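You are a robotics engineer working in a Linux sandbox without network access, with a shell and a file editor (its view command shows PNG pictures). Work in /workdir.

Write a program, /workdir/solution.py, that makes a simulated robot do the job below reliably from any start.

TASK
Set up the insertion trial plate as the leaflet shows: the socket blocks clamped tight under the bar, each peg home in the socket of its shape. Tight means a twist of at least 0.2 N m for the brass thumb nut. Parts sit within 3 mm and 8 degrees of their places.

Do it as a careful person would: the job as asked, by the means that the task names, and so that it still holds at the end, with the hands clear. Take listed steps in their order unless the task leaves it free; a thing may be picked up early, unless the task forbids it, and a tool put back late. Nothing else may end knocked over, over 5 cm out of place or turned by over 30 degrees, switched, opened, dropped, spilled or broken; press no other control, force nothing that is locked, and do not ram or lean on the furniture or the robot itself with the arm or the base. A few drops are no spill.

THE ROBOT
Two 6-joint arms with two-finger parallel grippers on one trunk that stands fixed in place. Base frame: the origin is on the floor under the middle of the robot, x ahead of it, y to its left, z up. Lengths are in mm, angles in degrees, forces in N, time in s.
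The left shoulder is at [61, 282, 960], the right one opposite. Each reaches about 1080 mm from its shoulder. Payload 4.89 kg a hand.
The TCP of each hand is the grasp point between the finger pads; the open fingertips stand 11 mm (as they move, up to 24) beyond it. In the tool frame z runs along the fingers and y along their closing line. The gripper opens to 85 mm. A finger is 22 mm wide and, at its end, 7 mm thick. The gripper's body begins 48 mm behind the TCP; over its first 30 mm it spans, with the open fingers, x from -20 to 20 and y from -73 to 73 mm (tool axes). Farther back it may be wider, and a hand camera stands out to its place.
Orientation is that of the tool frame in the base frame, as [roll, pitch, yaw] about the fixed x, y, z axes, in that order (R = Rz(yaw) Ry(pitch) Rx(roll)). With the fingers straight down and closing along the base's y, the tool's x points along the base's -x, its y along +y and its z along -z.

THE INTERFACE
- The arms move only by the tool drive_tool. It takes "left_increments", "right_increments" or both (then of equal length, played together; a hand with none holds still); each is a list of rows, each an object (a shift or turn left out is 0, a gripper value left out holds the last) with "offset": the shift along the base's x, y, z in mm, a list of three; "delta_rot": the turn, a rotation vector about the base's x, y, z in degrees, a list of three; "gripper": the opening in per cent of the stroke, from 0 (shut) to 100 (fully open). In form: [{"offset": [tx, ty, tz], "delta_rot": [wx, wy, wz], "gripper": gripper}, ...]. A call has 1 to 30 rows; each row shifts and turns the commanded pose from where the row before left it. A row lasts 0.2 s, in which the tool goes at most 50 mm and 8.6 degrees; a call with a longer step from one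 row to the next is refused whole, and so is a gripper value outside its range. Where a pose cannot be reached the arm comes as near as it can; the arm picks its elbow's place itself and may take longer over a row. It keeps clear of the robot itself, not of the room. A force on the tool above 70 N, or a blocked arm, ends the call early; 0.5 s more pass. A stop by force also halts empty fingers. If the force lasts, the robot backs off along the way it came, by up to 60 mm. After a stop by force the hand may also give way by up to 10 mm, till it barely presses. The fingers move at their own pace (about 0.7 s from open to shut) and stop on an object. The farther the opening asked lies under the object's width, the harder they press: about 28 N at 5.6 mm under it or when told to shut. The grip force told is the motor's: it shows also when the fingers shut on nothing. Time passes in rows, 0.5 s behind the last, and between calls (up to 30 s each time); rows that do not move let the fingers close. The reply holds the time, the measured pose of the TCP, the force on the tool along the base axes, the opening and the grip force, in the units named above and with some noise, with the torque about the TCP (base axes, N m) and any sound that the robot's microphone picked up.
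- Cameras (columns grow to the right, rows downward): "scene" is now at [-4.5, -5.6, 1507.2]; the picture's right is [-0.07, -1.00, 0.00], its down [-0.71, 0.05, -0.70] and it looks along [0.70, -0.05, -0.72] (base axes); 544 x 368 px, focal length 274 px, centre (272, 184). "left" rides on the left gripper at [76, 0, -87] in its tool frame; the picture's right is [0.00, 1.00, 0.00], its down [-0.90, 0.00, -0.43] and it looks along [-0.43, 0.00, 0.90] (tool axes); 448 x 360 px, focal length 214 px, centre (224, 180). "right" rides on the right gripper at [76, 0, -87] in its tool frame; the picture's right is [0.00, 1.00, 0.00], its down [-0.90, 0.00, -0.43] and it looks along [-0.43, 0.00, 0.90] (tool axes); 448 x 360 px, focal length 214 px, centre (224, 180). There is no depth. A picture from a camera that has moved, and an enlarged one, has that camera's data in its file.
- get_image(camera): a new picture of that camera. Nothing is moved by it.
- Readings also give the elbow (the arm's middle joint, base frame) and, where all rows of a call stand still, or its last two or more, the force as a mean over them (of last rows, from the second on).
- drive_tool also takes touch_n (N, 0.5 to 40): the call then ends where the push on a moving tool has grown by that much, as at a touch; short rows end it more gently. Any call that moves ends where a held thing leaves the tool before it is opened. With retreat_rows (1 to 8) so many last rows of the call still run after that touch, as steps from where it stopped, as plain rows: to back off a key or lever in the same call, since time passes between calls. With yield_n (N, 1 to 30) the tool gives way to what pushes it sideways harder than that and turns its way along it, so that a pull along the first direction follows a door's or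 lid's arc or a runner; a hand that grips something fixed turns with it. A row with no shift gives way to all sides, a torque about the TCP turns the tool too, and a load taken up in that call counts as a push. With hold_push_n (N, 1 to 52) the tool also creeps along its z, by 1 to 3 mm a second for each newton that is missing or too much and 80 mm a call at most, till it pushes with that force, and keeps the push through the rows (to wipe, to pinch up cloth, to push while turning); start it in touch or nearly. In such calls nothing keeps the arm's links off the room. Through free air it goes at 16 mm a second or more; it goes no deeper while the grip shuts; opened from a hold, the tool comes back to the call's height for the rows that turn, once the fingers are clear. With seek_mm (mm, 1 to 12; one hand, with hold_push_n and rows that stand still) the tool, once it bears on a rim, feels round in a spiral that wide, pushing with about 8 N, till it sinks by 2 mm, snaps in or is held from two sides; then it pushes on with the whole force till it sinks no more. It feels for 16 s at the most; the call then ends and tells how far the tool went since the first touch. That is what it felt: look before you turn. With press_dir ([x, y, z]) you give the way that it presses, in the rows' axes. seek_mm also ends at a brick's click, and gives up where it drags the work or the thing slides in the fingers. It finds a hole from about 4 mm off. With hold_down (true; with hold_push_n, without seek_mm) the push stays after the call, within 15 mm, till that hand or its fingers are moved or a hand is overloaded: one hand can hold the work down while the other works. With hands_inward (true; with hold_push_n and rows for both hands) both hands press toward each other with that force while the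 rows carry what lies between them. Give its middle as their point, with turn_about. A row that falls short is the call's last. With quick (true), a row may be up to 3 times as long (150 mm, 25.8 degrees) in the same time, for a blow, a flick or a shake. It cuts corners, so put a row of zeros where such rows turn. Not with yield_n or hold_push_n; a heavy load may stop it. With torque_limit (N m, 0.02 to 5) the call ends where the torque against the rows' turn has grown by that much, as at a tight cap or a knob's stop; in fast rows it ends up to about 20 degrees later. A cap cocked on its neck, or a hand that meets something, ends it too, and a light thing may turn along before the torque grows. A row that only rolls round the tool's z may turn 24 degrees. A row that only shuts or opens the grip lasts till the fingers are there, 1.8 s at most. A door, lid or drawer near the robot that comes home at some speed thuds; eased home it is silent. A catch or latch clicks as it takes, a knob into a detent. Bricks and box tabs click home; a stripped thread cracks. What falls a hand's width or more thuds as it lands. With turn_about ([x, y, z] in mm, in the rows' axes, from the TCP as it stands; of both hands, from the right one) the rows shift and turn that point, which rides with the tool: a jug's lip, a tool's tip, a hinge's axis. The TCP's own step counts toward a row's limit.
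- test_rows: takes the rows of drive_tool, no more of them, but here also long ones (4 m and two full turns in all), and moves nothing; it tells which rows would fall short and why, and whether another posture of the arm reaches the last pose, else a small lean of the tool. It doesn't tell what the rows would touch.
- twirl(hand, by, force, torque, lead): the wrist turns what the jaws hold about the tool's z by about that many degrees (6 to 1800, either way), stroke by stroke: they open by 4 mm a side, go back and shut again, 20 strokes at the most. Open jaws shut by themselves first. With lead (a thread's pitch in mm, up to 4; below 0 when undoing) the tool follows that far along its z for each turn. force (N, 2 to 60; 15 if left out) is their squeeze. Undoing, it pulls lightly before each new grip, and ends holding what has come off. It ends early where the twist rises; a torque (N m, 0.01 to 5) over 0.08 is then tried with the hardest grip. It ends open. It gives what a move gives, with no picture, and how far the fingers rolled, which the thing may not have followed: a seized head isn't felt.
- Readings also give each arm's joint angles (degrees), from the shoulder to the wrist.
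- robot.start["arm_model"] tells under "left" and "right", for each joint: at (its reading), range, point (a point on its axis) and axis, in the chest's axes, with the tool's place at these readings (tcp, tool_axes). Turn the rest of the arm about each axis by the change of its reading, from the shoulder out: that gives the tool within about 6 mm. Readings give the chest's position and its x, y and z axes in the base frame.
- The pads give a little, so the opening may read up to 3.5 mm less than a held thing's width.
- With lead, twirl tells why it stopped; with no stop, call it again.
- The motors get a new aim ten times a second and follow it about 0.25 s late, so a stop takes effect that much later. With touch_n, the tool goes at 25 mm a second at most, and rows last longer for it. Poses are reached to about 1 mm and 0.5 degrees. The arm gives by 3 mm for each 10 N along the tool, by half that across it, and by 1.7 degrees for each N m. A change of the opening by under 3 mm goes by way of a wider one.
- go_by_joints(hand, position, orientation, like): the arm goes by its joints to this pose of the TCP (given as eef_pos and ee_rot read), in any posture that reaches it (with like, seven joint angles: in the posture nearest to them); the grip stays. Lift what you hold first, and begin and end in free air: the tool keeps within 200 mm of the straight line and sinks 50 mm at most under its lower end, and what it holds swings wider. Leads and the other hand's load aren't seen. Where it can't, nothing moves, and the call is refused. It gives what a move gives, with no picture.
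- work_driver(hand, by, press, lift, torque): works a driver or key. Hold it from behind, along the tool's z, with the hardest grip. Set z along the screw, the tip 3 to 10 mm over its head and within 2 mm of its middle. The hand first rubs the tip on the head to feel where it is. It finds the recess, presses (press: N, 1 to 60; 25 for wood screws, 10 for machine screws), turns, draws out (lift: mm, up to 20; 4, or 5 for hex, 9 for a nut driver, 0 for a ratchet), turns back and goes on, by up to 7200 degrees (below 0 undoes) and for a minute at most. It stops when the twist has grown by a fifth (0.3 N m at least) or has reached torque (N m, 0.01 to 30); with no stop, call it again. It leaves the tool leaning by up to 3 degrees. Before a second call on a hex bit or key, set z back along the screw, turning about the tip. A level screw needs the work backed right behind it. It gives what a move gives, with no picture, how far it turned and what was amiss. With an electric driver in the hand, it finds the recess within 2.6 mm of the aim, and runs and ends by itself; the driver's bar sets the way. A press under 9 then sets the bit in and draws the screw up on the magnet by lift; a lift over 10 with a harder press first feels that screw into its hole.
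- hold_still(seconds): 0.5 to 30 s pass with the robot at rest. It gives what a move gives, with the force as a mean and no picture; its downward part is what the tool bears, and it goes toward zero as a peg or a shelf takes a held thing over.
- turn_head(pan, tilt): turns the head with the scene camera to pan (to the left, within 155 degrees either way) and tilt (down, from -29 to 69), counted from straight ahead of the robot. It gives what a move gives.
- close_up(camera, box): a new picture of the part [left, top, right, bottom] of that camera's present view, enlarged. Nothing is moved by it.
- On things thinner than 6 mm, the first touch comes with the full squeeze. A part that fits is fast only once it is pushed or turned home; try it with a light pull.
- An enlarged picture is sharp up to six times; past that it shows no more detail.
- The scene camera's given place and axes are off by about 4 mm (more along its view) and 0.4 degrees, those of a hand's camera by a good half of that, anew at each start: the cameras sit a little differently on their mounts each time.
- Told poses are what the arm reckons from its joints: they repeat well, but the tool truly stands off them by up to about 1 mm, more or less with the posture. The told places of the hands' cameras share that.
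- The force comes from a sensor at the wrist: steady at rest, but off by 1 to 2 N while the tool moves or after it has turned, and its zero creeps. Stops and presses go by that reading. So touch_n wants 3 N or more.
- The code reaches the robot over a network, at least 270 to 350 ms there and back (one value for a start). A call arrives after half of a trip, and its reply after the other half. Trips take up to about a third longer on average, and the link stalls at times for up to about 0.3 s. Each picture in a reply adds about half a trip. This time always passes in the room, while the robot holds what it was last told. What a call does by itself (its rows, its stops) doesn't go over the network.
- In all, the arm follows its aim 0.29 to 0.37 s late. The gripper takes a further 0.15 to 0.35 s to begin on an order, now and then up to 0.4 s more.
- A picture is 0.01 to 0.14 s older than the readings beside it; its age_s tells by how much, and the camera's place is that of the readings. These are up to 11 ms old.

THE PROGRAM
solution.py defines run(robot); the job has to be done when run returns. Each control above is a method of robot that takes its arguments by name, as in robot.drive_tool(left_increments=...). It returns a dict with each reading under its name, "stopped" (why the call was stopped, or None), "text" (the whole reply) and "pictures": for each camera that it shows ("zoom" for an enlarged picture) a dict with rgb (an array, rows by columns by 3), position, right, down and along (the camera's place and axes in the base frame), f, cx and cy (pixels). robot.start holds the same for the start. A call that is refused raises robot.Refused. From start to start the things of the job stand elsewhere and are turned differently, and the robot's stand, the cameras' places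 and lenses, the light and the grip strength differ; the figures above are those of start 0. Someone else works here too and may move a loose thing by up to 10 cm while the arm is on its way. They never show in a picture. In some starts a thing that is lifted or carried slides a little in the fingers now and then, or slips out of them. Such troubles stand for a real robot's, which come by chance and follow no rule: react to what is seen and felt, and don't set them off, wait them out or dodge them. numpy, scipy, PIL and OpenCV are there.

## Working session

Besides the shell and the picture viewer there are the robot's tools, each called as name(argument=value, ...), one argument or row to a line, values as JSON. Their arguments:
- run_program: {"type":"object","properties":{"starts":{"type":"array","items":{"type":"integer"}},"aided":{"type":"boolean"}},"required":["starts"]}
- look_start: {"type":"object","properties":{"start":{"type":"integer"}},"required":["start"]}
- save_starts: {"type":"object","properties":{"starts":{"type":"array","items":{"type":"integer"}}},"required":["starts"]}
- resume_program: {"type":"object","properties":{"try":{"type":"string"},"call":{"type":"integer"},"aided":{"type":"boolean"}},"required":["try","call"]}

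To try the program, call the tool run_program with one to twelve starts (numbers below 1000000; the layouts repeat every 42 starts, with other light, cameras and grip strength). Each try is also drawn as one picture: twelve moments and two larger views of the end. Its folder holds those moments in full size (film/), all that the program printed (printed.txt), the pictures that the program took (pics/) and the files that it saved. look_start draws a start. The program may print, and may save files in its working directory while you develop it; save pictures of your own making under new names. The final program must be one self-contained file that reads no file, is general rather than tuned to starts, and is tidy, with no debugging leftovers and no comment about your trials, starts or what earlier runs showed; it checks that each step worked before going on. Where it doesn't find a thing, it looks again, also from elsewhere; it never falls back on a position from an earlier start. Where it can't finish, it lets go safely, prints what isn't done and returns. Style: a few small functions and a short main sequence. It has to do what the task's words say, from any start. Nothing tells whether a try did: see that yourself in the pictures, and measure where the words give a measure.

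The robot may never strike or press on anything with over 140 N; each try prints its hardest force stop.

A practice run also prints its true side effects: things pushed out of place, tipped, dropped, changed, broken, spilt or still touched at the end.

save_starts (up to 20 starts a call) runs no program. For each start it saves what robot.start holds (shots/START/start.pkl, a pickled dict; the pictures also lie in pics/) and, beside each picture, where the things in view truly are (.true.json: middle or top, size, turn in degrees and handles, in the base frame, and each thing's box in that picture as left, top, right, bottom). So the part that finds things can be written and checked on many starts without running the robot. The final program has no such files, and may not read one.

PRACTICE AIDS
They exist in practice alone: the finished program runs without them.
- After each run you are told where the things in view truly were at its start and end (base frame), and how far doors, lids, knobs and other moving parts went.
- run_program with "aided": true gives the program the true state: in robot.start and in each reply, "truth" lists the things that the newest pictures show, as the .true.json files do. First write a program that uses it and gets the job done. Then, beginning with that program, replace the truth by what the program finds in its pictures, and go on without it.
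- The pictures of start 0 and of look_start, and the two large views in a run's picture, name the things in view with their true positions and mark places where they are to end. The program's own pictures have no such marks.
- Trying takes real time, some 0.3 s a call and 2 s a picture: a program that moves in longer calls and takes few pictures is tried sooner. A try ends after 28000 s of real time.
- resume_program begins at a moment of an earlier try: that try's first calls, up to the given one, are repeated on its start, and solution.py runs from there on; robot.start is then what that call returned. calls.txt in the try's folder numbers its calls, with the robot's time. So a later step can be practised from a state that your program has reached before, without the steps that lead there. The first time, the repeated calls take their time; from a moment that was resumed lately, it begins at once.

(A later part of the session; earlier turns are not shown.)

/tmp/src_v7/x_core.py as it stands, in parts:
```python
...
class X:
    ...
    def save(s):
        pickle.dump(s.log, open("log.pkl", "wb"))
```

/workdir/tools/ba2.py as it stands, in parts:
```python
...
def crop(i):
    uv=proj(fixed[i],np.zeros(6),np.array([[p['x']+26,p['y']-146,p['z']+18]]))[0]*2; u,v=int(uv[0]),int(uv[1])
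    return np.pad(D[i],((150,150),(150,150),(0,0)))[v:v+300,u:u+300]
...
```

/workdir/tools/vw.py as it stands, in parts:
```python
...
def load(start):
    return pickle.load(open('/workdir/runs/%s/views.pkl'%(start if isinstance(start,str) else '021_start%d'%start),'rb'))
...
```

```bash
cd /workdir; python - <<'E'
import sys, json, glob, numpy as np
from PIL import Image, ImageDraw
def crops(s,p,r,maxz=330):
    out=[]
    for f in sorted(glob.glob(f'runs/031_start{s}/pics/*.json'), key=lambda f:int(f.split('/')[-1].split('_')[0])):
        c=json.load(open(f)); d=np.array(p)-c['position']; z=d@c['along']
        if z<20 or z>maxz: continue
        u,v=c['cx']+c['f']*(d@c['right'])/z, c['cy']+c['f']*(d@c['down'])/z
        im=Image.open(f[:-4]+'png')
        if .12<u/im.width<.88 and .12<v/im.height<.88:
            k=r*c['f']/z; im=im.convert('RGB').crop((u-k,v-k,u+k,v+k)).resize((160,160),Image.LANCZOS)
            ImageDraw.Draw(im).text((2,2),f"{s} {f.split('/')[-1][:3]}",fill=(255,255,0)); out.append(im)
    return out
rows=[crops(s,(864,196,786),40)[-8:] for s in (34,38,41)]
rows+=[crops(34,(689,-237,750),60)[:8],crops(34,(625,-351,750),60)[:8],crops(37,(923,126,760),70)[:8]]
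W=Image.new('RGB',(1280,160*len(rows)))
for j,row in enumerate(rows):
    for i,im in enumerate(row): W.paste(im,(160*i,160*j))
W.save('/tmp/s.png')
E
grep -c "left the tool" runs/031_start{32,33,34,35,36,37,38,39,40,41}/printed.txt; grep -n "#" solution.py | grep -iE "start [0-9]|run [0-9]|trial|debug|TODO|earlier" ; grep -nE "open\(|print\(|imwrite|truth|pickle" solution.py; cmp solution.py runs/031_start41/solution.py && echo same-as-tested
```

```text
runs/031_start32/printed.txt:1
runs/031_start33/printed.txt:0
runs/031_start34/printed.txt:0
runs/031_start35/printed.txt:3
runs/031_start36/printed.txt:1
runs/031_start37/printed.txt:2
runs/031_start38/printed.txt:1
runs/031_start39/printed.txt:0
runs/031_start40/printed.txt:0
runs/031_start41/printed.txt:0
1630:        print("Setback:", mishap)
1645:    print("Not done: " + ", ".join(left) if left else "The plate is set up.")
same-as-tested
```

View /tmp/s.png

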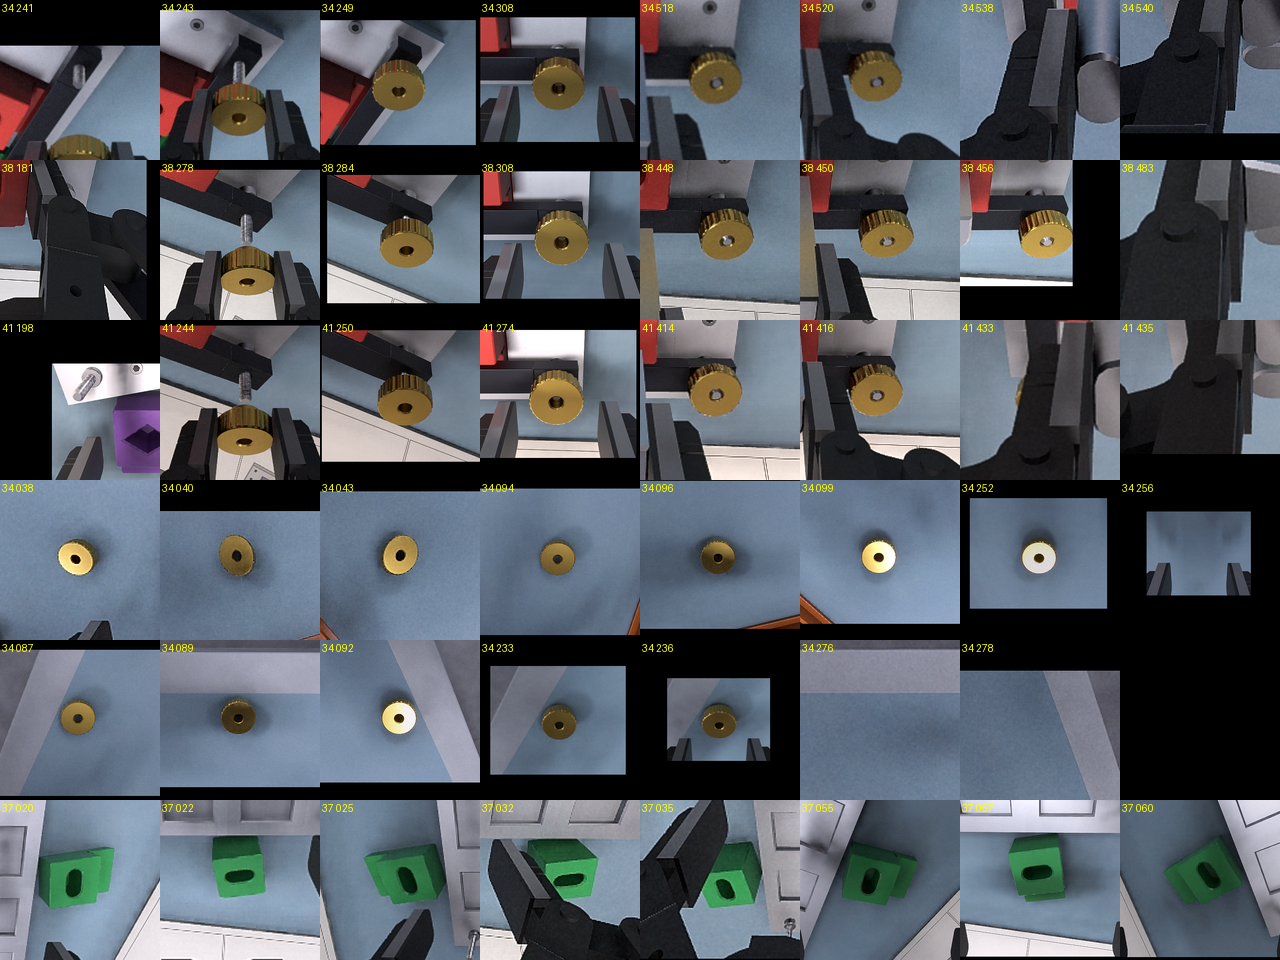

